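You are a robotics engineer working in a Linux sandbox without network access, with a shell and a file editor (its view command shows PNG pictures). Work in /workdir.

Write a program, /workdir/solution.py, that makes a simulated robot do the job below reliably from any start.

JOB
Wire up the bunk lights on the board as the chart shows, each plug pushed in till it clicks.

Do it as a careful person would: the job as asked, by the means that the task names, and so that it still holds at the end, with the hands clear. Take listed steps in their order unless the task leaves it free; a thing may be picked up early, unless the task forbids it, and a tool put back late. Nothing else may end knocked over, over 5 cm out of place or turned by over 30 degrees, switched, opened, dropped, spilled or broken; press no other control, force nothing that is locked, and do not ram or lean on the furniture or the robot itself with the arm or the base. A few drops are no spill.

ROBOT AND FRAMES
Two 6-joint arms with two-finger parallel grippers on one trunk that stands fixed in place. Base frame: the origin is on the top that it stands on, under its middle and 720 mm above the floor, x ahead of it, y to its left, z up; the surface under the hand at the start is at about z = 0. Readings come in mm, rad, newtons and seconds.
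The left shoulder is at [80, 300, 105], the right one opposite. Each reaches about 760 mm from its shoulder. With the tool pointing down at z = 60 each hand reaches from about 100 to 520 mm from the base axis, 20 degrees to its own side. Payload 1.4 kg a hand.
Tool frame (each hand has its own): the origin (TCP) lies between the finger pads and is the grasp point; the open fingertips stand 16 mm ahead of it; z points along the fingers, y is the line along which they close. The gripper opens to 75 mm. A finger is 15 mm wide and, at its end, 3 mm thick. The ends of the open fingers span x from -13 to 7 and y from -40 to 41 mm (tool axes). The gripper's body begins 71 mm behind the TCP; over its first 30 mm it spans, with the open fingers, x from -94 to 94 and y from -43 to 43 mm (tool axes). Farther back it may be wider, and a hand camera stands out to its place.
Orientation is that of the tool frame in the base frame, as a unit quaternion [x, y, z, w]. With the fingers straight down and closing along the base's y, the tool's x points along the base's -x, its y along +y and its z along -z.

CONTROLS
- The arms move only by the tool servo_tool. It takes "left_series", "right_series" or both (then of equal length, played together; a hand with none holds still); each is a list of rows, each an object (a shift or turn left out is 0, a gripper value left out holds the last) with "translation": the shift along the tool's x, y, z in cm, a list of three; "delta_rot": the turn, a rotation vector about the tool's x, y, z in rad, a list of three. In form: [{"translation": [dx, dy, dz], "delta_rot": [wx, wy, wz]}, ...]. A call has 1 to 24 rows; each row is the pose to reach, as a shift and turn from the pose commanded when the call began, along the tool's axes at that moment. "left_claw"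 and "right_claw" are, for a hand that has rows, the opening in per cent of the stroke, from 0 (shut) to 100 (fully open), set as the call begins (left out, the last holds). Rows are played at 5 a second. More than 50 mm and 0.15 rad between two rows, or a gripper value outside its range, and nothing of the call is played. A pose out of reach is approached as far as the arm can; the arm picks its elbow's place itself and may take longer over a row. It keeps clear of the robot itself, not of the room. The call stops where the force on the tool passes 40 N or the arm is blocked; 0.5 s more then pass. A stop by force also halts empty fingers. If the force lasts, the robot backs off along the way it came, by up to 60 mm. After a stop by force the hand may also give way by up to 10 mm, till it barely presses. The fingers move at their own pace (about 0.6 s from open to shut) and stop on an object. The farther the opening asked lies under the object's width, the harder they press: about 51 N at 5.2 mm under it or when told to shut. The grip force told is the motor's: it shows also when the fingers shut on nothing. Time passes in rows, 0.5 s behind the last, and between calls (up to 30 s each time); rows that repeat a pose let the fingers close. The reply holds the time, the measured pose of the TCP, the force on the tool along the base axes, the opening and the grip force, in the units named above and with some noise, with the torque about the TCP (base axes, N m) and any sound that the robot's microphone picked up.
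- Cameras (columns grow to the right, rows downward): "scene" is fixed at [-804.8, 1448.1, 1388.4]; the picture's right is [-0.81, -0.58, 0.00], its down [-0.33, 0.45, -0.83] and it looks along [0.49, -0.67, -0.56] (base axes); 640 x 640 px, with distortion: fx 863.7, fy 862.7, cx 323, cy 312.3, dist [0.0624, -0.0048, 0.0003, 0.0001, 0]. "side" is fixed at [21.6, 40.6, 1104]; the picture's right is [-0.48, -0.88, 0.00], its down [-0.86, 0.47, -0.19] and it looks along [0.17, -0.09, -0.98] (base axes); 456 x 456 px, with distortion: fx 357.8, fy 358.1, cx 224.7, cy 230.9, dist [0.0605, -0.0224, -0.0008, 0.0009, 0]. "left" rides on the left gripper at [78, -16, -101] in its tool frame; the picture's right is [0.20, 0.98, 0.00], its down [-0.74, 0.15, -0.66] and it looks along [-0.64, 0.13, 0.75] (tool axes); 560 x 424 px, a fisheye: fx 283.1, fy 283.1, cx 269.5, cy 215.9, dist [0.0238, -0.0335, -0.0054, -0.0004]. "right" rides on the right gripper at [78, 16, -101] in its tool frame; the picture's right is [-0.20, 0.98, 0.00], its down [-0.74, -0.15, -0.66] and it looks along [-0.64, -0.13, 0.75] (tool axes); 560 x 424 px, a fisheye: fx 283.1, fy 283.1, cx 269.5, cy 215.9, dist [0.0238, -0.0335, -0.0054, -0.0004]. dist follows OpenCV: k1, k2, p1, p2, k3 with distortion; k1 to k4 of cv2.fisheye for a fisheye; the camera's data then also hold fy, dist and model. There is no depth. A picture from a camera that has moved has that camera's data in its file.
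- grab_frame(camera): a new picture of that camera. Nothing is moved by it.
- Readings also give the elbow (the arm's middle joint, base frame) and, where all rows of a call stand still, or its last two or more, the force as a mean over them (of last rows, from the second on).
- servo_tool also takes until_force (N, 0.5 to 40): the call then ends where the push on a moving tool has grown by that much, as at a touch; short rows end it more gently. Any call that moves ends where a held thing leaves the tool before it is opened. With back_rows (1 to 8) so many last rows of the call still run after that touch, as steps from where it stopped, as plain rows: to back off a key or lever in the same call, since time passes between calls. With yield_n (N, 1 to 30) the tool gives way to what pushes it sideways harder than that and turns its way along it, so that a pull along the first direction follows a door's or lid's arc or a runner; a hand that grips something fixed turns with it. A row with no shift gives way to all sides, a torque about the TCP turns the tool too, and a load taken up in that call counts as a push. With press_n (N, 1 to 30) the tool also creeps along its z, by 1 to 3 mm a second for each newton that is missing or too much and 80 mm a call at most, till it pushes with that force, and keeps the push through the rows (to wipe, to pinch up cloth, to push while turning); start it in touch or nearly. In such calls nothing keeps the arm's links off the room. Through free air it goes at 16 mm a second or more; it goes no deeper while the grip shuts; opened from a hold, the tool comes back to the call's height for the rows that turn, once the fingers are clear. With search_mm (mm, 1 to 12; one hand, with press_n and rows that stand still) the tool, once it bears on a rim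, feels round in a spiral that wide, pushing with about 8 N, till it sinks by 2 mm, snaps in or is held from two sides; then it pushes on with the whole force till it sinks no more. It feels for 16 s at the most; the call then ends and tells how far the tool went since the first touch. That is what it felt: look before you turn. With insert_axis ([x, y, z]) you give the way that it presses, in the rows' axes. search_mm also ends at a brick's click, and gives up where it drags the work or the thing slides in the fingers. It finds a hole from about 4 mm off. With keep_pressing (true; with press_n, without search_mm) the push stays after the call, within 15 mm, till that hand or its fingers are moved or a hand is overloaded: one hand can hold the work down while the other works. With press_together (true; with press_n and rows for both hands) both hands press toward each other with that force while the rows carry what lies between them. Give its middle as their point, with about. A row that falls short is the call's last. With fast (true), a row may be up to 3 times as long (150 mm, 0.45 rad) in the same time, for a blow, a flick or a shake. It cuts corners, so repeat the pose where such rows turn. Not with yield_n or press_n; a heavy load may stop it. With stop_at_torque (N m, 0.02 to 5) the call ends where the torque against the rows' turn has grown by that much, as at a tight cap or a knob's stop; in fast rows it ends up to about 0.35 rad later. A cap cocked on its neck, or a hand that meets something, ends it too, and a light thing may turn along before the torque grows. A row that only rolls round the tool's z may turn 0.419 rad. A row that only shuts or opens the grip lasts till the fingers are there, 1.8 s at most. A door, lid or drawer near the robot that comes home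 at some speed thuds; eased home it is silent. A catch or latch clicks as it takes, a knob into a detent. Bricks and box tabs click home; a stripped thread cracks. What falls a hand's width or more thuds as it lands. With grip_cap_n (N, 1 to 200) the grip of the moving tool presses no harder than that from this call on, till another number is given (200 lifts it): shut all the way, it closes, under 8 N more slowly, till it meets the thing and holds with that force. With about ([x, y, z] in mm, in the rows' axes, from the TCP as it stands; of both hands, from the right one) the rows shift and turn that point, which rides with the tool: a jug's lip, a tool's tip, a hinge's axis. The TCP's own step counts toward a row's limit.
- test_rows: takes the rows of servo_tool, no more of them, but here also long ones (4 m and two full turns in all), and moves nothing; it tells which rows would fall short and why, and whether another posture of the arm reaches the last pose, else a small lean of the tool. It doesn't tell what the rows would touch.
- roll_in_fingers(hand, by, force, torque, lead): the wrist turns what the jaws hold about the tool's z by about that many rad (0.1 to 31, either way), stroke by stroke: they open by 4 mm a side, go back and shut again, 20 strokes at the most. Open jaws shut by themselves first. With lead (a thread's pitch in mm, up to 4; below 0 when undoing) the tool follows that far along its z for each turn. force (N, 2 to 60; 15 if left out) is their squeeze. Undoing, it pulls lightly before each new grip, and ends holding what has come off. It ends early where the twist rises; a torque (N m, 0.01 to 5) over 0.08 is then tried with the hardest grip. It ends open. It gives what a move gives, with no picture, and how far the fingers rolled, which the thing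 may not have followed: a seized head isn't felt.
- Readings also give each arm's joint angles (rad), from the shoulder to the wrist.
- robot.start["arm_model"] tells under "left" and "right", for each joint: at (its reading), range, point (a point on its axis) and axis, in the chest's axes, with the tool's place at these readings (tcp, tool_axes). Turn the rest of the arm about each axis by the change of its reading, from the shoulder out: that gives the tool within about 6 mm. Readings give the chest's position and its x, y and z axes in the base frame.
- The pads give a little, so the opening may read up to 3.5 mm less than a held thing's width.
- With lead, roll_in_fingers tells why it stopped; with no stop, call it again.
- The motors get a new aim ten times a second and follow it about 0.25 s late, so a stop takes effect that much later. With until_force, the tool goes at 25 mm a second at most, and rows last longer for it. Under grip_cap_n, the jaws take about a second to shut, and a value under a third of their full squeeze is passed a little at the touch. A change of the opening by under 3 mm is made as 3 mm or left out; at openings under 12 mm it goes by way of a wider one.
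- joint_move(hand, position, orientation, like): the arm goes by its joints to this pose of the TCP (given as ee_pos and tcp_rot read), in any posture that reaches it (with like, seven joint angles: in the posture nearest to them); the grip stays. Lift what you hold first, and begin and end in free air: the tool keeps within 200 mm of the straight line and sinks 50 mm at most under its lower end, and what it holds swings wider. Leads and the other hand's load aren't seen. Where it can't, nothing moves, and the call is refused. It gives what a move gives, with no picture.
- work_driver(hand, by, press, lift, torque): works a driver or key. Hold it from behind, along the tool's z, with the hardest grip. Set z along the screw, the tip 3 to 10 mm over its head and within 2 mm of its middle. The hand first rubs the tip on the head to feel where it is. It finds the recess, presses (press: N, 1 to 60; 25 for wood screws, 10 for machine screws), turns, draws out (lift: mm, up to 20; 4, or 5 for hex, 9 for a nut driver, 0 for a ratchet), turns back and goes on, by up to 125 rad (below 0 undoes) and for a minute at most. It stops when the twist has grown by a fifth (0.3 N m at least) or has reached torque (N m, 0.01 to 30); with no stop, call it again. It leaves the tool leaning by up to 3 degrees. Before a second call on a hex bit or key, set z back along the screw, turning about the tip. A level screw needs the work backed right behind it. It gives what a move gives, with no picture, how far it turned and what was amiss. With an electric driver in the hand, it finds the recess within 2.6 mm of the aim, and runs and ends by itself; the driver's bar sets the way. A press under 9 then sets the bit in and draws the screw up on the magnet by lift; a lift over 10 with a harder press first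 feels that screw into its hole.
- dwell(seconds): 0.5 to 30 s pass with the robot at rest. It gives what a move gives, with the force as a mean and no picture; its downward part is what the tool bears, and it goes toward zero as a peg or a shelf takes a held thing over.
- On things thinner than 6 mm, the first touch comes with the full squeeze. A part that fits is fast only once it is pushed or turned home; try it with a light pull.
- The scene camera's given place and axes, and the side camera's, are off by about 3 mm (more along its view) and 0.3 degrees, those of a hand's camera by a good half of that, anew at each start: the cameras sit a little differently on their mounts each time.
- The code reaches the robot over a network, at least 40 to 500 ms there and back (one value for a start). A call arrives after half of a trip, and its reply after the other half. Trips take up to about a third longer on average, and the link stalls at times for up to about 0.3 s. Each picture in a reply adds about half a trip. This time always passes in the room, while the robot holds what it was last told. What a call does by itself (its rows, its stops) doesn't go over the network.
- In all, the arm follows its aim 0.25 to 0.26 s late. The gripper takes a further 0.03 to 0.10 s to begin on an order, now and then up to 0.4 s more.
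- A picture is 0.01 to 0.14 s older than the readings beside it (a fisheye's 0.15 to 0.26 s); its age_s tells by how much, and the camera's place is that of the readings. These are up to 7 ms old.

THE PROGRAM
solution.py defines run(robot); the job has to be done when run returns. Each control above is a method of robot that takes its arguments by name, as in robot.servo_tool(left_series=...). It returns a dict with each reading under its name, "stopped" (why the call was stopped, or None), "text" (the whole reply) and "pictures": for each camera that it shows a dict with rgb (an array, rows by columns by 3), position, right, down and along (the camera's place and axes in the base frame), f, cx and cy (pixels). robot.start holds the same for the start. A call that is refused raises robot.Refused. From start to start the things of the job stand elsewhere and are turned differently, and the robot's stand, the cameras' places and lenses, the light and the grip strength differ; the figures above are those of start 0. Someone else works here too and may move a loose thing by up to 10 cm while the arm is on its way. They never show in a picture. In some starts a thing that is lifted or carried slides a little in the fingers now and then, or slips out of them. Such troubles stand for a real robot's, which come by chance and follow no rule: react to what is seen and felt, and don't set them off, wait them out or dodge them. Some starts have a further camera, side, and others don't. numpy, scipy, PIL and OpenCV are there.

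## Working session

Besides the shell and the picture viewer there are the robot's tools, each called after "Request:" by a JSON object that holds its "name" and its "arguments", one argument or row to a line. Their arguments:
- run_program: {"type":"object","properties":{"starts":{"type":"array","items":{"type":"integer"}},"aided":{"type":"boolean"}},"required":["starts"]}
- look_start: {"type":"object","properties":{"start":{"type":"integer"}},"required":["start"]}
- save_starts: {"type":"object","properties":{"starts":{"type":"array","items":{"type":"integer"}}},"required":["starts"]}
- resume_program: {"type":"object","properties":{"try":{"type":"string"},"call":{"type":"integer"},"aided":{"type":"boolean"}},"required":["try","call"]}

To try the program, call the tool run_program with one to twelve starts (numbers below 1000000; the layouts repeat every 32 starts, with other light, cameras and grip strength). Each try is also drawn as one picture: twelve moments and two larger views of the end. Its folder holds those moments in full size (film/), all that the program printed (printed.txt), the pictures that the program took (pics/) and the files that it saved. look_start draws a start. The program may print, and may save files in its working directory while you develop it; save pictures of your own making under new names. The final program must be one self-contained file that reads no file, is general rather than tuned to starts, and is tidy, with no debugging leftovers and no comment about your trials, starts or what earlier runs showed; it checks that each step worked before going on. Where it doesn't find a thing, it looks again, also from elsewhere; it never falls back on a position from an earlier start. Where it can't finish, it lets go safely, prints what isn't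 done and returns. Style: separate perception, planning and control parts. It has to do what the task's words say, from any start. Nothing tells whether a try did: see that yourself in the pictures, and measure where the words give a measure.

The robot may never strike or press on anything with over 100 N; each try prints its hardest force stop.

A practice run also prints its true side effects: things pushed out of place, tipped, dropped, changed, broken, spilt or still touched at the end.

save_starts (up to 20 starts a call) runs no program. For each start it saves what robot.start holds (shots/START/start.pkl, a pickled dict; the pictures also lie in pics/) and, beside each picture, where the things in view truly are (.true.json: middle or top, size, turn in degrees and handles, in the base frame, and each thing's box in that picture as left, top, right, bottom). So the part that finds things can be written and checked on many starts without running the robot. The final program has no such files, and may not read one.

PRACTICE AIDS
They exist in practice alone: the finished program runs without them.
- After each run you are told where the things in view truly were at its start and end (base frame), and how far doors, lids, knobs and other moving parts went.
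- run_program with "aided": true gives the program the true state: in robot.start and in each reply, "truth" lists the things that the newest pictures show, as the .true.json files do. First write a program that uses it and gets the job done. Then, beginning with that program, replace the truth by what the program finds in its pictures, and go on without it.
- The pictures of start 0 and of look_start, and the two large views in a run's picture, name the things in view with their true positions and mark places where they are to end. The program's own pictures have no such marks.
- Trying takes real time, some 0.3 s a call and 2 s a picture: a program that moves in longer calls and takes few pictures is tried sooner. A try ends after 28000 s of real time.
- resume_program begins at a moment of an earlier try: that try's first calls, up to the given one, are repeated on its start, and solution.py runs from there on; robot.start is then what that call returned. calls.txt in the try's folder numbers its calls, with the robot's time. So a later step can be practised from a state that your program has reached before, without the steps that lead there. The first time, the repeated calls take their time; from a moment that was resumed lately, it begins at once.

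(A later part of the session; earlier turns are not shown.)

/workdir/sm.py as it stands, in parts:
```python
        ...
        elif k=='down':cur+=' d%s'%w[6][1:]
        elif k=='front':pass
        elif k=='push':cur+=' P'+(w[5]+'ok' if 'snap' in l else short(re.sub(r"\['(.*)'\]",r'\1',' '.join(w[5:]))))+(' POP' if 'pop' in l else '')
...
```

Request:
{"name": "run_program", "arguments": {
  "starts": [2,3,5,9,13,14,26,28,7,11,12,15],
  "aided": true
}}

```text
start 2: the program ran to its end; ended at 899 s after 612 calls; force stops 4, the hardest at 40 N; side effects: none; picture: runs/020_start2/film.png
truly, at the start (base frame, mm): red lead middle [183.0, 206.0, 3.0]; red plug middle [178.0, 115.0, 6.0], turned 160.0 degrees; red plug middle [127.0, 133.0, 6.0], turned 160.0 degrees; yellow lead middle [388.0, 391.0, 3.0]; yellow plug middle [423.0, 306.0, 6.0], turned -175.0 degrees; yellow plug middle [369.0, 301.0, 6.0], turned -175.0 degrees; white lead middle [229.0, 159.0, 2.0]; white plug middle [221.0, 25.0, 6.0], turned 176.0 degrees; white plug middle [167.0, 29.0, 6.0], turned 176.0 degrees; white lead middle [392.0, 137.0, 2.0]; white plug middle [375.0, -6.0, 6.0], turned 154.0 degrees; white plug middle [326.0, 17.0, 6.0], turned 154.0 degrees; white lead middle [205.0, -238.0, 2.0]; white plug middle [229.0, -99.0, 6.0], turned -21.0 degrees; white plug middle [280.0, -118.0, 6.0], turned -21.0 degrees; white lead middle [374.0, -317.0, 2.0]
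truly, at the end (base frame, mm): red lead middle [376.0, 328.0, 25.0]; red plug middle [425.0, 325.0, 33.0], turned 120.0 degrees; red plug middle [425.0, 257.0, 33.0], turned -91.0 degrees; yellow lead middle [360.0, 150.0, 23.0]; yellow plug middle [424.0, 213.0, 33.0], turned -89.0 degrees; yellow plug middle [424.0, 153.0, 34.0], turned -90.0 degrees; white lead middle [306.0, -20.0, 17.0]; white plug middle [425.0, 111.0, 34.0], turned -90.0 degrees; white plug middle [423.0, -162.0, 33.0], turned -90.0 degrees; white lead middle [314.0, 40.0, 11.0]; white plug middle [425.0, 73.0, 33.0], turned -90.0 degrees; white plug middle [425.0, -80.0, 33.0], turned -91.0 degrees; white lead middle [302.0, -121.0, 13.0]; white plug middle [425.0, -3.0, 33.0], turned -90.0 degrees; white plug middle [424.0, -244.0, 33.0], turned -90.0 degrees; white lead middle [330.0, -153.0, 17.0]
All twelve plugs have clicked home as the chart shows.
calls 612 t 899.4 real 4310 cpu 58

start 3: the program ran to its end; ended at 1655 s after 917 calls; force stops 4, the hardest at 40 N; side effects: none; picture: runs/020_start3/film.png
truly, at the start (base frame, mm): red lead middle [195.0, 320.0, 3.0]; red plug middle [266.0, 263.0, 6.0], turned -146.0 degrees; red plug middle [222.0, 233.0, 6.0], turned -146.0 degrees; yellow lead middle [398.0, 387.0, 3.0]; yellow plug middle [389.0, 296.0, 6.0], turned 157.0 degrees; yellow plug middle [339.0, 317.0, 6.0], turned 157.0 degrees; white lead middle [268.0, 26.0, 2.0]; white plug middle [257.0, -115.0, 6.0], turned 164.0 degrees; white plug middle [205.0, -100.0, 6.0], turned 164.0 degrees; white lead middle [404.0, 51.0, 3.0]; white plug middle [417.0, -93.0, 6.0], turned 159.0 degrees; white plug middle [366.0, -74.0, 6.0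], turned 159.0 degrees; white lead middle [235.0, -329.0, 2.0]; white plug middle [192.0, -195.0, 6.0], turned 7.0 degrees; white plug middle [246.0, -189.0, 6.0], turned 7.0 degrees; white lead middle [397.0, -329.0, 2.0]
truly, at the end (base frame, mm): red lead middle [346.0, 307.0, 20.0]; red plug middle [424.0, 326.0, 33.0], turned -92.0 degrees; red plug middle [424.0, 258.0, 33.0], turned -92.0 degrees; yellow lead middle [338.0, 183.0, 17.0]; yellow plug middle [423.0, 213.0, 32.0], turned -90.0 degrees; yellow plug middle [424.0, 153.0, 32.0], turned -90.0 degrees; white lead middle [303.0, -117.0, 11.0]; white plug middle [424.0, -3.0, 33.0], turned -89.0 degrees; white plug middle [425.0, -244.0, 33.0], turned -91.0 degrees; white lead middle [309.0, 0.0, 11.0]; white plug middle [425.0, -80.0, 33.0], turned -90.0 degrees; white plug middle [425.0, 73.0, 33.0], turned -89.0 degrees; white lead middle [336.0, -35.0, 21.0]; white plug middle [425.0, 111.0, 33.0], turned 90.0 degrees; white plug middle [425.0, -162.0, 33.0], turned -85.0 degrees; white lead middle [327.0, -148.0, 14.0]
All twelve plugs have clicked home as the chart shows.
calls 917 t 1654.7 real 8517 cpu 79

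start 5: the program ran to its end; ended at 1403 s after 745 calls; force stops 6, the hardest at 40 N; side effects: none; picture: runs/020_start5/film.png
truly, at the start (base frame, mm): red lead middle [149.0, 308.0, 3.0]; red plug middle [197.0, 231.0, 6.0], turned -166.0 degrees; red plug middle [145.0, 217.0, 6.0], turned -166.0 degrees; yellow lead middle [253.0, 329.0, 3.0]; yellow plug middle [309.0, 256.0, 6.0], turned -160.0 degrees; yellow plug middle [258.0, 238.0, 6.0], turned -160.0 degrees; white lead middle [255.0, 130.0, 4.0]; white plug middle [216.0, -1.0, 6.0], turned 158.0 degrees; white plug middle [174.0, 12.0, 6.0], turned 153.0 degrees; white lead middle [362.0, 99.0, 15.0]; white plug middle [348.0, -38.0, 6.0], turned 157.0 degrees; white plug middle [293.0, -22.0, 6.0], turned 160.0 degrees; white lead middle [253.0, -306.0, 2.0]; white plug middle [188.0, -181.0, 6.0], turned 16.0 degrees; white plug middle [240.0, -166.0, 6.0], turned 16.0 degrees; white lead middle [343.0, -335.0, 2.0]
truly, at the end (base frame, mm): red lead middle [404.0, 320.0, 32.0]; red plug middle [421.0, 325.0, 33.0], turned 129.0 degrees; red plug middle [425.0, 257.0, 33.0], turned -91.0 degrees; yellow lead middle [340.0, 189.0, 17.0]; yellow plug middle [425.0, 213.0, 33.0], turned -90.0 degrees; yellow plug middle [425.0, 153.0, 32.0], turned -90.0 degrees; white lead middle [305.0, -25.0, 14.0]; white plug middle [424.0, 111.0, 33.0], turned -89.0 degrees; white plug middle [424.0, -162.0, 32.0], turned -90.0 degrees; white lead middle [375.0, 64.0, 14.0]; white plug middle [424.0, -80.0, 34.0], turned 90.0 degrees; white plug middle [425.0, 73.0, 33.0], turned 90.0 degrees; white lead middle [301.0, -123.0, 13.0]; white plug middle [424.0, -3.0,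 33.0], turned -89.0 degrees; white plug middle [425.0, -244.0, 33.0], turned -91.0 degrees; white lead middle [331.0, -141.0, 12.0]
All twelve plugs have clicked home as the chart shows.
calls 745 t 1402.3 real 6274 cpu 66

start 9: the program ran to its end; ended at 970 s after 522 calls; force stops 4, the hardest at 40 N; side effects: none; picture: runs/020_start9/film.png
truly, at the start (base frame, mm): red lead middle [172.0, 210.0, 3.0]; red plug middle [197.0, 122.0, 6.0], turned 179.0 degrees; red plug middle [143.0, 124.0, 6.0], turned 179.0 degrees; yellow lead middle [337.0, 265.0, 3.0]; yellow plug middle [363.0, 177.0, 6.0], turned 179.0 degrees; yellow plug middle [308.0, 178.0, 6.0], turned 179.0 degrees; white lead middle [266.0, 53.0, 2.0]; white plug middle [276.0, -87.0, 6.0], turned 173.0 degrees; white plug middle [222.0, -80.0, 6.0], turned 173.0 degrees; white lead middle [380.0, 63.0, 2.0]; white plug middle [421.0, -75.0, 6.0], turned 156.0 degrees; white plug middle [372.0, -53.0, 6.0], turned 156.0 degrees; white lead middle [227.0, -273.0, 2.0]; white plug middle [130.0, -170.0, 6.0], turned 32.0 degrees; white plug middle [176.0, -142.0, 6.0], turned 32.0 degrees; white lead middle [402.0, -292.0, 2.0]
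truly, at the end (base frame, mm): red lead middle [339.0, 191.0, 22.0]; red plug middle [425.0, 225.0, 33.0], turned -90.0 degrees; red plug middle [425.0, 157.0, 33.0], turned -90.0 degrees; yellow lead middle [365.0, 52.0, 27.0]; yellow plug middle [425.0, 113.0, 33.0], turned -90.0 degrees; yellow plug middle [425.0, 53.0, 33.0], turned -90.0 degrees; white lead middle [292.0, 1.0, 7.0]; white plug middle [320.0, -134.0, 6.0], turned -176.0 degrees; white plug middle [363.0, -110.0, 10.0], turned -140.0 degrees; white lead middle [332.0, -144.0, 25.0]; white plug middle [424.0, -262.0, 33.0], turned -90.0 degrees; white plug middle [424.0, 11.0, 32.0], turned -89.0 degrees; white lead middle [218.0, -309.0, 2.0]; white plug middle [131.0, -171.0, 6.0], turned 30.0 degrees; white plug middle [300.0, -188.0, 6.0], turned -11.0 degrees; white lead middle [258.0, -77.0, 12.0]
Not done: the white lead from HUB 2 to UPPER LEFT is not plugged into HUB 2 and UPPER LEFT.
Not done: the white lead from HUB 3 to LOWER RIGHT is not plugged into LOWER RIGHT.
Not done: the white lead from HUB 4 to UPPER RIGHT is not plugged into HUB 4 and UPPER RIGHT.
calls 522 t 970.3 real 4367 cpu 88

start 13: the program ran to its end; ended at 871 s after 524 calls; force stops 1, the hardest at 40 N; side effects: none; picture: runs/020_start13/film.png
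truly, at the start (base frame, mm): red lead middle [200.0, 50.0, 3.0]; red plug middle [254.0, -24.0, 6.0], turned -160.0 degrees; red plug middle [203.0, -42.0, 6.0], turned -160.0 degrees; yellow lead middle [413.0, 105.0, 3.0]; yellow plug middle [429.0, 12.0, 6.0], turned 166.0 degrees; yellow plug middle [377.0, 26.0, 6.0], turned 165.0 degrees; white lead middle [336.0, -126.0, 2.0]; white plug middle [329.0, -267.0, 6.0], turned 166.0 degrees; white plug middle [277.0, -254.0, 6.0], turned 166.0 degrees; white lead middle [399.0, -274.0, 2.0]; white plug middle [412.0, -416.0, 6.0], turned 166.0 degrees; white plug middle [359.0, -403.0, 6.0], turned 166.0 degrees; white lead middle [137.0, -546.0, 2.0]; white plug middle [167.0, -408.0, 6.0], turned -23.0 degrees; white plug middle [217.0, -430.0, 6.0], turned -23.0 degrees; white lead middle [397.0, -673.0, 2.0]
truly, at the end (base frame, mm): red lead middle [339.0, -9.0, 17.0]; red plug middle [424.0, 25.0, 32.0], turned -90.0 degrees; red plug middle [424.0, -43.0, 32.0], turned -91.0 degrees; yellow lead middle [343.0, -136.0, 20.0]; yellow plug middle [424.0, -87.0, 33.0], turned -90.0 degrees; yellow plug middle [425.0, -147.0, 33.0], turned -90.0 degrees; white lead middle [307.0, -316.0, 13.0]; white plug middle [425.0, -189.0, 33.0], turned -90.0 degrees; white plug middle [425.0, -462.0, 33.0], turned -91.0 degrees; white lead middle [297.0, -296.0, 12.0]; white plug middle [424.0, -227.0, 33.0], turned -89.0 degrees; white plug middle [425.0, -380.0, 33.0], turned -90.0 degrees; white lead middle [136.0, -546.0, 2.0]; white plug middle [167.0, -408.0, 6.0], turned -23.0 degrees; white plug middle [215.0, -429.0, 6.0], turned -27.0 degrees; white lead middle [350.0, -411.0, 22.0]
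Not done: the white lead from HUB 3 to LOWER RIGHT is not plugged into LOWER RIGHT.
Not done: the white lead from HUB 4 to UPPER RIGHT is not plugged into HUB 4 and UPPER RIGHT.
calls 524 t 870.5 real 3919 cpu 53

start 14: the program ran to its end; ended at 657 s after 433 calls; force stops 0; side effects: none; picture: runs/020_start14/film.png
truly, at the start (base frame, mm): red lead middle [205.0, 29.0, 3.0]; red plug middle [208.0, -62.0, 6.0], turned 164.0 degrees; red plug middle [156.0, -48.0, 6.0], turned 165.0 degrees; yellow lead middle [285.0, 31.0, 3.0]; yellow plug middle [322.0, -53.0, 6.0], turned -173.0 degrees; yellow plug middle [268.0, -59.0, 6.0], turned -173.0 degrees; white lead middle [177.0, -113.0, 2.0]; white plug middle [248.0, -234.0, 6.0], turned -161.0 degrees; white plug middle [197.0, -252.0, 6.0], turned -161.0 degrees; white lead middle [344.0, -274.0, 2.0]; white plug middle [413.0, -397.0, 6.0], turned -162.0 degrees; white plug middle [362.0, -414.0, 6.0], turned -162.0 degrees; white lead middle [118.0, -520.0, 2.0]; white plug middle [117.0, -379.0, 6.0], turned -11.0 degrees; white plug middle [170.0, -390.0, 6.0], turned -11.0 degrees; white lead middle [414.0, -677.0, 2.0]
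truly, at the end (base frame, mm): red lead middle [338.0, -9.0, 20.0]; red plug middle [423.0, 25.0, 33.0], turned -90.0 degrees; red plug middle [424.0, -43.0, 33.0], turned -91.0 degrees; yellow lead middle [348.0, -105.0, 20.0]; yellow plug middle [424.0, -147.0, 34.0], turned -91.0 degrees; yellow plug middle [425.0, -87.0, 34.0], turned -90.0 degrees; white lead middle [309.0, -347.0, 14.0]; white plug middle [422.0, -190.0, 32.0], turned -88.0 degrees; white plug middle [424.0, -462.0, 33.0], turned -85.0 degrees; white lead middle [297.0, -275.0, 12.0]; white plug middle [424.0, -227.0, 33.0], turned -90.0 degrees; white plug middle [423.0, -380.0, 33.0], turned -91.0 degrees; white lead middle [123.0, -514.0, 2.0]; white plug middle [117.0, -379.0, 6.0], turned -11.0 degrees; white plug middle [189.0, -381.0, 6.0], turned -19.0 degrees; white lead middle [333.0, -408.0, 4.0]
Not done: the white lead from HUB 1 to LOWER LEFT is not plugged into HUB 1.
Not done: the white lead from HUB 3 to LOWER RIGHT is not plugged into HUB 3 and LOWER RIGHT.
Not done: the white lead from HUB 4 to UPPER RIGHT is not plugged into HUB 4 and UPPER RIGHT.
calls 433 t 656.6 real 3265 cpu 68

start 26: the program ran to its end; ended at 458 s after 314 calls; force stops 1, the hardest at 40 N; side effects: none; picture: runs/020_start26/film.png
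truly, at the start (base frame, mm): red lead middle [271.0, 312.0, 3.0]; red plug middle [261.0, 221.0, 6.0], turned 157.0 degrees; red plug middle [211.0, 243.0, 6.0], turned 157.0 degrees; yellow lead middle [404.0, 301.0, 3.0]; yellow plug middle [400.0, 208.0, 6.0], turned 156.0 degrees; yellow plug middle [350.0, 229.0, 6.0], turned 156.0 degrees; white lead middle [300.0, 87.0, 3.0]; white plug middle [259.0, -50.0, 7.0], turned 156.0 degrees; white plug middle [207.0, -18.0, 6.0], turned 149.0 degrees; white lead middle [334.0, -83.0, 2.0]; white plug middle [422.0, -195.0, 6.0], turned -153.0 degrees; white plug middle [373.0, -217.0, 6.0], turned -153.0 degrees; white lead middle [272.0, -313.0, 2.0]; white plug middle [185.0, -202.0, 6.0], turned 27.0 degrees; white plug middle [233.0, -178.0, 6.0], turned 27.0 degrees; white lead middle [392.0, -493.0, 2.0]
truly, at the end (base frame, mm): red lead middle [271.0, 312.0, 3.0]; red plug middle [261.0, 221.0, 6.0], turned 157.0 degrees; red plug middle [211.0, 243.0, 6.0], turned 157.0 degrees; yellow lead middle [334.0, 35.0, 31.0]; yellow plug middle [424.0, 113.0, 33.0], turned -89.0 degrees; yellow plug middle [250.0, 44.0, 14.0], turned 15.0 degrees; white lead middle [273.0, 21.0, 3.0]; white plug middle [254.0, -85.0, 6.0], turned 129.0 degrees; white plug middle [154.0, -97.0, 6.0], turned 137.0 degrees; white lead middle [334.0, -83.0, 2.0]; white plug middle [422.0, -195.0, 6.0], turned -153.0 degrees; white plug middle [373.0, -217.0, 6.0], turned -153.0 degrees; white lead middle [272.0, -313.0, 2.0]; white plug middle [185.0, -202.0, 6.0], turned 27.0 degrees; white plug middle [233.0, -178.0, 6.0], turned 27.0 degrees; white lead middle [392.0, -493.0, 2.0]
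Not done: the red lead from DRIVER OUT to DIMMER IN is not plugged into DRIVER OUT and DIMMER IN.
Not done: the yellow lead from DIMMER OUT to HUB IN is not plugged into HUB IN.
Not done: the white lead from HUB 1 to LOWER LEFT is not plugged into HUB 1 and LOWER LEFT.
Not done: the white lead from HUB 2 to UPPER LEFT is not plugged into HUB 2 and UPPER LEFT.
Not done: the white lead from HUB 3 to LOWER RIGHT is not plugged into HUB 3 and LOWER RIGHT.
Not done: the white lead from HUB 4 to UPPER RIGHT is not plugged into HUB 4 and UPPER RIGHT.
calls 314 t 457.9 real 1865 cpu 29

start 28: the program ran to its end; ended at 850 s after 495 calls; force stops 1, the hardest at 40 N; side effects: none; picture: runs/020_start28/film.png
truly, at the start (base frame, mm): red lead middle [167.0, 317.0, 3.0]; red plug middle [227.0, 248.0, 6.0], turned -156.0 degrees; red plug middle [178.0, 226.0, 6.0], turned -156.0 degrees; yellow lead middle [405.0, 303.0, 3.0]; yellow plug middle [394.0, 210.0, 6.0], turned 148.0 degrees; yellow plug middle [348.0, 238.0, 6.0], turned 148.0 degrees; white lead middle [273.0, 68.0, 2.0]; white plug middle [262.0, -76.0, 6.0], turned 140.0 degrees; white plug middle [220.0, -42.0, 6.0], turned 140.0 degrees; white lead middle [337.0, 153.0, 2.0]; white plug middle [426.0, 53.0, 6.0], turned -174.0 degrees; white plug middle [372.0, 48.0, 6.0], turned -174.0 degrees; white lead middle [194.0, -314.0, 2.0]; white plug middle [159.0, -178.0, 6.0], turned 3.0 degrees; white plug middle [213.0, -175.0, 6.0], turned 3.0 degrees; white lead middle [308.0, -202.0, 2.0]
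truly, at the end (base frame, mm): red lead middle [387.0, 321.0, 17.0]; red plug middle [424.0, 325.0, 34.0], turned 43.0 degrees; red plug middle [425.0, 257.0, 33.0], turned -91.0 degrees; yellow lead middle [340.0, 176.0, 17.0]; yellow plug middle [425.0, 213.0, 33.0], turned -90.0 degrees; yellow plug middle [425.0, 153.0, 33.0], turned -90.0 degrees; white lead middle [321.0, 14.0, 11.0]; white plug middle [425.0, -79.0, 33.0], turned -92.0 degrees; white plug middle [425.0, -3.0, 33.0], turned -90.0 degrees; white lead middle [370.0, -64.0, 16.0]; white plug middle [425.0, -243.0, 33.0], turned -92.0 degrees; white plug middle [425.0, 73.0, 33.0], turned -89.0 degrees; white lead middle [304.0, -25.0, 16.0]; white plug middle [423.0, 111.0, 33.0], turned -89.0 degrees; white plug middle [424.0, -162.0, 32.0], turned -89.0 degrees; white lead middle [331.0, -134.0, 13.0]
All twelve plugs have clicked home as the chart shows.
calls 495 t 849.7 real 4291 cpu 100

start 7: the program ran to its end; ended at 1464 s after 825 calls; force stops 5, the hardest at 40 N; side effects: none; picture: runs/020_start7/film.png
truly, at the start (base frame, mm): red lead middle [195.0, 133.0, 3.0]; red plug middle [227.0, 48.0, 6.0], turned -177.0 degrees; red plug middle [173.0, 45.0, 6.0], turned -177.0 degrees; yellow lead middle [335.0, 122.0, 3.0]; yellow plug middle [351.0, 32.0, 6.0], turned 173.0 degrees; yellow plug middle [298.0, 39.0, 6.0], turned 173.0 degrees; white lead middle [234.0, -26.0, 2.0]; white plug middle [244.0, -167.0, 6.0], turned 173.0 degrees; white plug middle [190.0, -160.0, 6.0], turned 173.0 degrees; white lead middle [396.0, -92.0, 2.0]; white plug middle [411.0, -232.0, 6.0], turned 175.0 degrees; white plug middle [357.0, -227.0, 6.0],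 turned 175.0 degrees; white lead middle [128.0, -501.0, 2.0]; white plug middle [178.0, -370.0, 6.0], turned -32.0 degrees; white plug middle [224.0, -398.0, 6.0], turned -32.0 degrees; white lead middle [395.0, -477.0, 2.0]
truly, at the end (base frame, mm): red lead middle [339.0, 92.0, 16.0]; red plug middle [424.0, 125.0, 32.0], turned -91.0 degrees; red plug middle [424.0, 57.0, 32.0], turned -90.0 degrees; yellow lead middle [339.0, -17.0, 16.0]; yellow plug middle [424.0, 13.0, 32.0], turned -91.0 degrees; yellow plug middle [424.0, -47.0, 32.0], turned -90.0 degrees; white lead middle [243.0, -35.0, 4.0]; white plug middle [303.0, -180.0, 6.0], turned -166.0 degrees; white plug middle [187.0, -161.0, 6.0], turned -179.0 degrees; white lead middle [328.0, -345.0, 13.0]; white plug middle [425.0, -165.0, 33.0], turned -89.0 degrees; white plug middle [425.0, -526.0, 33.0], turned -91.0 degrees; white lead middle [258.0, -262.0, 9.0]; white plug middle [424.0, -203.0, 33.0], turned -89.0 degrees; white plug middle [332.0, -407.0, 7.0], turned -121.0 degrees; white lead middle [311.0, -208.0, 21.0]
Not done: the white lead from HUB 1 to LOWER LEFT is not plugged into HUB 1 and LOWER LEFT.
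Not done: the white lead from HUB 4 to UPPER RIGHT is not plugged into UPPER RIGHT.
calls 825 t 1464.0 real 6725 cpu 73

start 11: the program ran to its end; ended at 709 s after 437 calls; force stops 1, the hardest at 40 N; side effects: none; picture: runs/020_start11/film.png
truly, at the start (base frame, mm): red lead middle [214.0, 308.0, 3.0]; red plug middle [259.0, 229.0, 6.0], turned -168.0 degrees; red plug middle [206.0, 217.0, 6.0], turned -168.0 degrees; yellow lead middle [409.0, 384.0, 3.0]; yellow plug middle [403.0, 290.0, 6.0], turned 150.0 degrees; yellow plug middle [356.0, 317.0, 6.0], turned 150.0 degrees; white lead middle [162.0, 94.0, 2.0]; white plug middle [237.0, -25.0, 6.0], turned -159.0 degrees; white plug middle [187.0, -44.0, 6.0], turned -159.0 degrees; white lead middle [319.0, 126.0, 2.0]; white plug middle [350.0, -11.0, 6.0], turned -179.0 degrees; white plug middle [296.0, -12.0, 6.0], turned -179.0 degrees; white lead middle [207.0, -398.0, 3.0]; white plug middle [218.0, -247.0, 6.0], turned -13.0 degrees; white plug middle [259.0, -280.0, 6.0], turned -6.0 degrees; white lead middle [296.0, -350.0, 2.0]
truly, at the end (base frame, mm): red lead middle [339.0, 291.0, 20.0]; red plug middle [425.0, 325.0, 33.0], turned -90.0 degrees; red plug middle [425.0, 257.0, 33.0], turned -90.0 degrees; yellow lead middle [341.0, 174.0, 16.0]; yellow plug middle [424.0, 213.0, 32.0], turned -91.0 degrees; yellow plug middle [425.0, 153.0, 33.0], turned -90.0 degrees; white lead middle [324.0, -39.0, 22.0]; white plug middle [425.0, 111.0, 33.0], turned -89.0 degrees; white plug middle [425.0, -162.0, 33.0], turned -90.0 degrees; white lead middle [292.0, 2.0, 12.0]; white plug middle [425.0, 73.0, 33.0], turned -89.0 degrees; white plug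 middle [425.0, -80.0, 33.0], turned -90.0 degrees; white lead middle [321.0, -123.0, 18.0]; white plug middle [424.0, -244.0, 33.0], turned -90.0 degrees; white plug middle [425.0, -3.0, 33.0], turned -89.0 degrees; white lead middle [363.0, -141.0, 26.0]
All twelve plugs have clicked home as the chart shows.
calls 437 t 709.3 real 3387 cpu 75

start 12: the program ran to its end; ended at 1004 s after 573 calls; force stops 3, the hardest at 48 N; side effects: none; picture: runs/020_start12/film.png
truly, at the start (base frame, mm): red lead middle [229.0, 416.0, 3.0]; red plug middle [286.0, 344.0, 6.0], turned -159.0 degrees; red plug middle [236.0, 324.0, 6.0], turned -159.0 degrees; yellow lead middle [357.0, 360.0, 3.0]; yellow plug middle [386.0, 273.0, 6.0], turned -179.0 degrees; yellow plug middle [332.0, 272.0, 6.0], turned -179.0 degrees; white lead middle [246.0, 60.0, 2.0]; white plug middle [263.0, -83.0, 6.0], turned 168.0 degrees; white plug middle [210.0, -72.0, 6.0], turned 168.0 degrees; white lead middle [370.0, 130.0, 2.0]; white plug middle [333.0, -9.0, 6.0], turned 146.0 degrees; white plug middle [288.0, 21.0, 6.0], turned 146.0 degrees; white lead middle [300.0, -396.0, 2.0]; white plug middle [272.0, -258.0, 6.0], turned 0.0 degrees; white plug middle [326.0, -257.0, 6.0], turned 0.0 degrees; white lead middle [196.0, -293.0, 2.0]
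truly, at the end (base frame, mm): red lead middle [339.0, 293.0, 19.0]; red plug middle [425.0, 325.0, 33.0], turned -90.0 degrees; red plug middle [425.0, 257.0, 33.0], turned -90.0 degrees; yellow lead middle [339.0, 183.0, 19.0]; yellow plug middle [425.0, 213.0, 33.0], turned -90.0 degrees; yellow plug middle [425.0, 153.0, 33.0], turned -90.0 degrees; white lead middle [289.0, 43.0, 15.0]; white plug middle [313.0, -90.0, 13.0], turned 122.0 degrees; white plug middle [423.0, 110.0, 34.0], turned -86.0 degrees; white lead middle [294.0, 5.0, 16.0]; white plug middle [425.0, 73.0, 32.0], turned -90.0 degrees; white plug middle [425.0, -80.0, 33.0], turned -90.0 degrees; white lead middle [332.0, -150.0, 16.0]; white plug middle [425.0, 35.0, 33.0], turned -90.0 degrees; white plug middle [425.0, -326.0, 33.0], turned -91.0 degrees; white lead middle [380.0, -42.0, 30.0]
Not done: the white lead from HUB 1 to LOWER LEFT is not plugged into HUB 1 and LOWER LEFT.
calls 573 t 1004.3 real 5982 cpu 63

start 15: the program ran to its end; ended at 1030 s after 527 calls; force stops 4, the hardest at 43 N; side effects: none; picture: runs/020_start15/film.png
truly, at the start (base frame, mm): red lead middle [222.0, 320.0, 3.0]; red plug middle [284.0, 253.0, 6.0], turned -154.0 degrees; red plug middle [235.0, 230.0, 6.0], turned -154.0 degrees; yellow lead middle [350.0, 237.0, 3.0]; yellow plug middle [409.0, 166.0, 6.0], turned -158.0 degrees; yellow plug middle [359.0, 145.0, 6.0], turned -158.0 degrees; white lead middle [234.0, 100.0, 2.0]; white plug middle [249.0, -41.0, 6.0], turned 175.0 degrees; white plug middle [195.0, -36.0, 6.0], turned 175.0 degrees; white lead middle [364.0, 56.0, 2.0]; white plug middle [413.0, -79.0, 6.0], turned 161.0 degrees;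 white plug middle [362.0, -62.0, 6.0], turned 161.0 degrees; white lead middle [317.0, -340.0, 4.0]; white plug middle [205.0, -253.0, 6.0], turned 41.0 degrees; white plug middle [247.0, -219.0, 6.0], turned 41.0 degrees; white lead middle [334.0, -352.0, 4.0]
truly, at the end (base frame, mm): red lead middle [340.0, 194.0, 18.0]; red plug middle [425.0, 225.0, 33.0], turned -90.0 degrees; red plug middle [425.0, 157.0, 33.0], turned -90.0 degrees; yellow lead middle [359.0, 54.0, 21.0]; yellow plug middle [425.0, 113.0, 33.0], turned -90.0 degrees; yellow plug middle [424.0, 53.0, 34.0], turned -90.0 degrees; white lead middle [270.0, 17.0, 3.0]; white plug middle [215.0, -140.0, 6.0], turned 151.0 degrees; white plug middle [179.0, -47.0, 6.0], turned 167.0 degrees; white lead middle [352.0, -233.0, 12.0]; white plug middle [321.0, -436.0, 8.0], turned 172.0 degrees; white plug middle [425.0, -66.0, 33.0], turned -88.0 degrees; white lead middle [315.0, -341.0, 3.0]; white plug middle [205.0, -253.0, 6.0], turned 40.0 degrees; white plug middle [247.0, -218.0, 6.0], turned 43.0 degrees; white lead middle [283.0, -319.0, 5.0]
Not done: the white lead from HUB 1 to LOWER LEFT is not plugged into HUB 1 and LOWER LEFT.
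Not done: the white lead from HUB 2 to UPPER LEFT is not plugged into HUB 2 and UPPER LEFT.
Not done: the white lead from HUB 3 to LOWER RIGHT is not plugged into LOWER RIGHT.
Not done: the white lead from HUB 4 to UPPER RIGHT is not plugged into HUB 4 and UPPER RIGHT.
calls 527 t 1029.5 real 4132 cpu 166
```

```bash
cd /workdir && cp -r src src_020 && sed -i "s/        elif k=='front':pass/        elif k=='front':pass\n        elif k in('RESYNC','INSPECT'):cur+=' ~' if k=='RESYNC' else (' I' if rest.endswith('[]') else ' INSPECT '+rest)/" sm.py && python3 sm.py 020_start26 020_start28 020_start14 | cut -c1-300
```

```text
----- 020_start26

#18 B yellow DIMMER OUT [397 208] -114 [348 230] 12 |l#23 G28/0/10 |l#26 G28/10/10 d.50 P24ok L1
#41 S yellow HUB IN ([308 159] 77 |l#44 G28/-10/0 |l#47 G28/0/0 d.28 d.28 STOP(['row 1 (row 1: joint 6 at its) STOP(['row 4 (row 4: joint 6 at its) d.32 STOP(['row 1 (row 1: joint 6 at its) FAIL(w23.0) ~
#59 S yellow HUB IN ([310 174] 110 |r#64 G34/0/0 |r#67 G34/20/-10 d.46 d.41 s3 P24 [9. 2.4 3.9]  P29 [8.6 -2.1 1.8]  P35 [11.7 -1.8 7.]  P35 [16.8 1. 19.2]  PUT#107 DOWN [268 172 9] L5
#120 S yellow HUB IN ([277 149] 79 |l#123 G28/-10/0 |l#126 G21/-10/0 d.00 FAIL(w25.9) L1
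#133 S yellow HUB IN ([302 141] 65 |l#136 G28/0/0 d.37 d.42 PINCH#143  FAIL(w15.4) L1
#149 S yellow HUB IN ([301 142] 64 |r#153 G28/10/0 |r#156 G28/0/0 d.34 PINCH#160  FAIL(w15.4) L5
#175 S yellow HUB IN ([303 141] 66 RELAY-none L1 TUG tug#182 [287 96 5] [205 101 5] L1
#190 S yellow HUB IN ([285 109] 59 |l#194 G28/0/0 |l#197 G28/10/0 d.45 P24 [1.6 1.5 -0.7]  P29 [0.5 2.3 -1.3]  STOP(blocked) P35 [-14. 11. -7.]  ~ STOP(blocked) P35 [-10.8 15.5 -7.5]  ~ PUT#229 DOWN [229 129 6] L1
#233 S yellow HUB IN ([240 129] 88 ~ |r#237 G28/-10/0 d.00 FAIL(w25.9) L3
#250 S yellow HUB IN ([267 122] 71 |l#253 G28/-10/0 |l#256 G28/-20/0 d.62 d.39 P24 [1. 1.6 -2.2]  P29 [0.3 2. -2.3]  STOP(force) P35 [2.7 2.1 -3.6]  ~ s2 STOP(blocked) P35 [-14.9 10.6 -6.8]  ~ PUT#293 DOWN [249 166 8] L2
#299 S yellow HUB IN ([268 149] 67 RELAY-none STOP(['row 10 (row 10: joint 4 at i) L1 TUG ~ tug#307 [246 106 5] [245 -10 5]
----- 020_start28

#18 B yellow DIMMER OUT [388 206] -123 [342 236] 12 |l#23 G21/10/10 |l#26 G21/10/0 d.35 P24ok
#38 S yellow HUB IN ([376 164] -43 |l#41 G28/0/0 d.59 P24ok
#53 B red DIMMER IN [169 224] -65 [217 244] 10 |l#56 G28/-10/-10 d.57 s2 P24ok L3
#78 S red DRIVER OUT ([266 216] -121 |l#81 G28/0/0 d.43 s2 P24ok
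#97 B HUB 3 [363 43] -85 [417 48] 9 |l#100 G28/0/0 GONE
#100 B HUB 3 [363 -83] 52 [405 -118] 8 |r#104 G28/0/0 d.63 P24ok L1
#119 S LOWER RIGHT ([406 -103] 8 {[43 P -8 r -8 r]} |r#122 G28/0/0 d.62 d.69 P24ok
#139 B UPPER RIGHT [408 117] -115 [385 153] 6 RELAY 6 1 G32/180/-10 [320 -320 5] -100] |r#142 G32/180/-10 d.53 d.62 PUT#158 DOWN [321 -320 5]
#160 B UPPER RIGHT [320 -317] -115 [382 161] 7 |r#164 G28/10/0 d.66 P24 [5.6 -3. 1.7]  P29ok L3
#188 S HUB 4 ([313 -162] -95 {[35 n -8 r -8 r]} |l#192 G28/0/0 d.40 d.44 d.47 FAIL(w23.1) L2
#208 S HUB 4 ([300 -135] -91 {[26 n -8 r -8 r]} |l#211 G28/10/0 |l#214 G21/10/10 d.52 P24 [5. 2.2 0.4]  P29 [4.9 2. 2.7]  STOP(blocked) P35 [-6. 12.9 -2.7]  ~ STOP(blocked) P35 [-7.9 14. -0.4]  ~ PUT#247 DOWN [229 -141 16] L8
#266 S HUB 4 ([317 -22] 58 {[3 n 2 n -0 n]} |r#269 G28/0/0 GONE L8
#285 S HUB 4 ([248 -153] -108 {[36 n 0 n -43 r]} |l#290 G28/0/10 d.57 d.56 s3 P24 [9.2 1.1 0.3]  P29ok
#316 B UPPER LEFT [386 294] -126 [312 -158] 4 RELAY 6 0 G8/20/10 [280 120 5] -100] |l#319 G8/20/10 GONE
#319 B HUB 2 [312 -158] -107 [386 294] 4 |l#322 G28/0/0 d.45 d.46 d.49 FAIL(w0.0)
#334 B UPPER LEFT [386 294] -126 [335 -144] 5 RELAY 5 0 G8/20/10 [320 160 5] -100] |l#337 G8/20/10 GONE
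#337 B UPPER LEFT [309 -155] -124 [335 -144] 5 |l#340 G28/10/0 d.59 P24ok ~ L1
#355 S HUB 2 ([325 -145] -100 {[41 P -8 r]} |l#358 G28/0/0 d.51 P24 [0.1 1.5 1.]  P29ok
#378 B HUB 1 [386 294] -126 [206 -185] 3 RELAY-none L2
#382 B HUB 1 [151 -188] 93 [206 -185] 2 |r#387 G34/0/0 d.56 d.57 s2 P24ok L1
#411 S LOWER LEFT ([234 -167] -66 {[41 P -8 r]} |r#414 G28/0/0 |r#417 G28/10/0 d.55 d.45 P24 [5.8 -2.2 0.3]  STOP(blocked) P29 [-4.9 -3.9 -2.5]  ~ s2 STOP(force) P35 [-12.9 -8.3 2.9]  ~ s2 STOP(blocked) P35 [-14.2 -7.6 -1.6]  ~ PUT#456 DOWN [258 -241 4]
#458 S LOWER LEFT ([248 -239] -78 {[41 P -8 r]} |r#461 G28/0/0 d.55 d.49 s2 P24 [10.3 -0.5 -1.4]  P29ok I I I I
----- 020_start14

#16 B HUB 2 [411 -395] -72 [359 -413] 12 |r#19 G28/0/10 d.65 P24ok L1
#35 S UPPER LEFT ([354 -398] -69 {[39 n -8 r -8 r]} |r#38 G28/0/0 d.58 d.55 P24ok
#53 B yellow HUB IN [318 -52] -85 [264 -59] 10 |r#56 G28/20/0 d.61 P24ok L8
#85 S yellow DIMMER OUT ([265 -167] -87 |r#88 G21/10/0 |r#91 G28/20/0 d.39 d.39 P24ok L6
#120 B HUB 1 [414 -531] 120 [367 -559] 7 RELAY 5 1 G32/180/10 [320 -240 5] 100] |r#123 G32/180/10
#123 B HUB 1 [414 -532] 119 [368 -558] 7 RELAY 6 1 G20/180/19 [320 -240 5] 100] |r#126 G20/180/19 d.74 PUT#137 DOWN [322 -239 5] L1
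#141 B LOWER LEFT [194 -249] -71 [319 -245] 8 |r#144 G28/0/0 |r#147 G28/10/0 d.56 P24 [-1.5 0.7 5.2]  s3 P29 [-0.5 0.2 9.1]  s3 P35 [20.9 -1.4 19.5]  PUT#185 DOWN [239 -329 22]
#187 B LOWER LEFT [319 -242] 115 [207 -253] 8 |r#191 G28/-10/0 d.62 d.62 P24 [6.2 -2.4 2.5]  P29 [6.4 -1.5 2.]  s2 STOP(blocked) P35 [-10.1 6.4 -4.2]  ~ STOP(blocked) P35 [-10.4 9.9 -4.2]  ~ PUT#231 DOWN [278 -220 5] L1
#235 B red DRIVER OUT [201 -58] -107 [150 -43] 10 |l#240 G28/0/0 GONE
#240 B red DRIVER OUT [210 -76] 16 [176 -246] 9 |r#244 G28/0/0 d.46 d.45 P24ok L1
#264 S red DIMMER IN ([223 -118] -111 |l#269 G28/0/0 d.51 d.48 P24ok
#287 B LOWER LEFT [266 -305] -99 [315 -343] 9 |r#291 G28/0/0 d.54 d.39 d.36 P24ok L2
#316 S HUB 1 ([202 -274] -59 {[27 r -8 r -8 r]} |r#320 G28/-10/0 GONE L2
#324 S HUB 1 ([202 -272] -56 {[34 n -8 r -8 r]} |r#327 G28/0/0 |r#330 G28/-20/0 d.51 d.46 d.65 P24 [-1.8 -2.8 -2.6]  STOP(blocked) P29 [4. -0.4 5.3]  ~ STOP(stopped in row 5 (right hand: ) LOST#356 OR HELD BACK [0 0 0] ~ L6
#370 S HUB 1 ([431 -161] 0 {[28 n 3 n -8 r]} RELAY-none L1 TUG tug#378 [238 -319 5] [245 -561 5] HELD#381 BACK [-27 -27 -1] L1
#385 S HUB 1 ([435 -191] -1 {[41 n 3 n -8 r]} RELAY-none L3
#391 S HUB 1 ([435 -207] -2 {[32 n -8 r -8 r]} RELAY-none TUG tug#398 [327 -237 5] [205 -487 5] HELD#400 BACK [-24 -18 -6] L7
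#416 S HUB 1 ([434 -167] 1 {[28 n -22 n -25 r]} RELAY-none L2 TUG tug#425 [388 -178 5] [245 -167 5]
```

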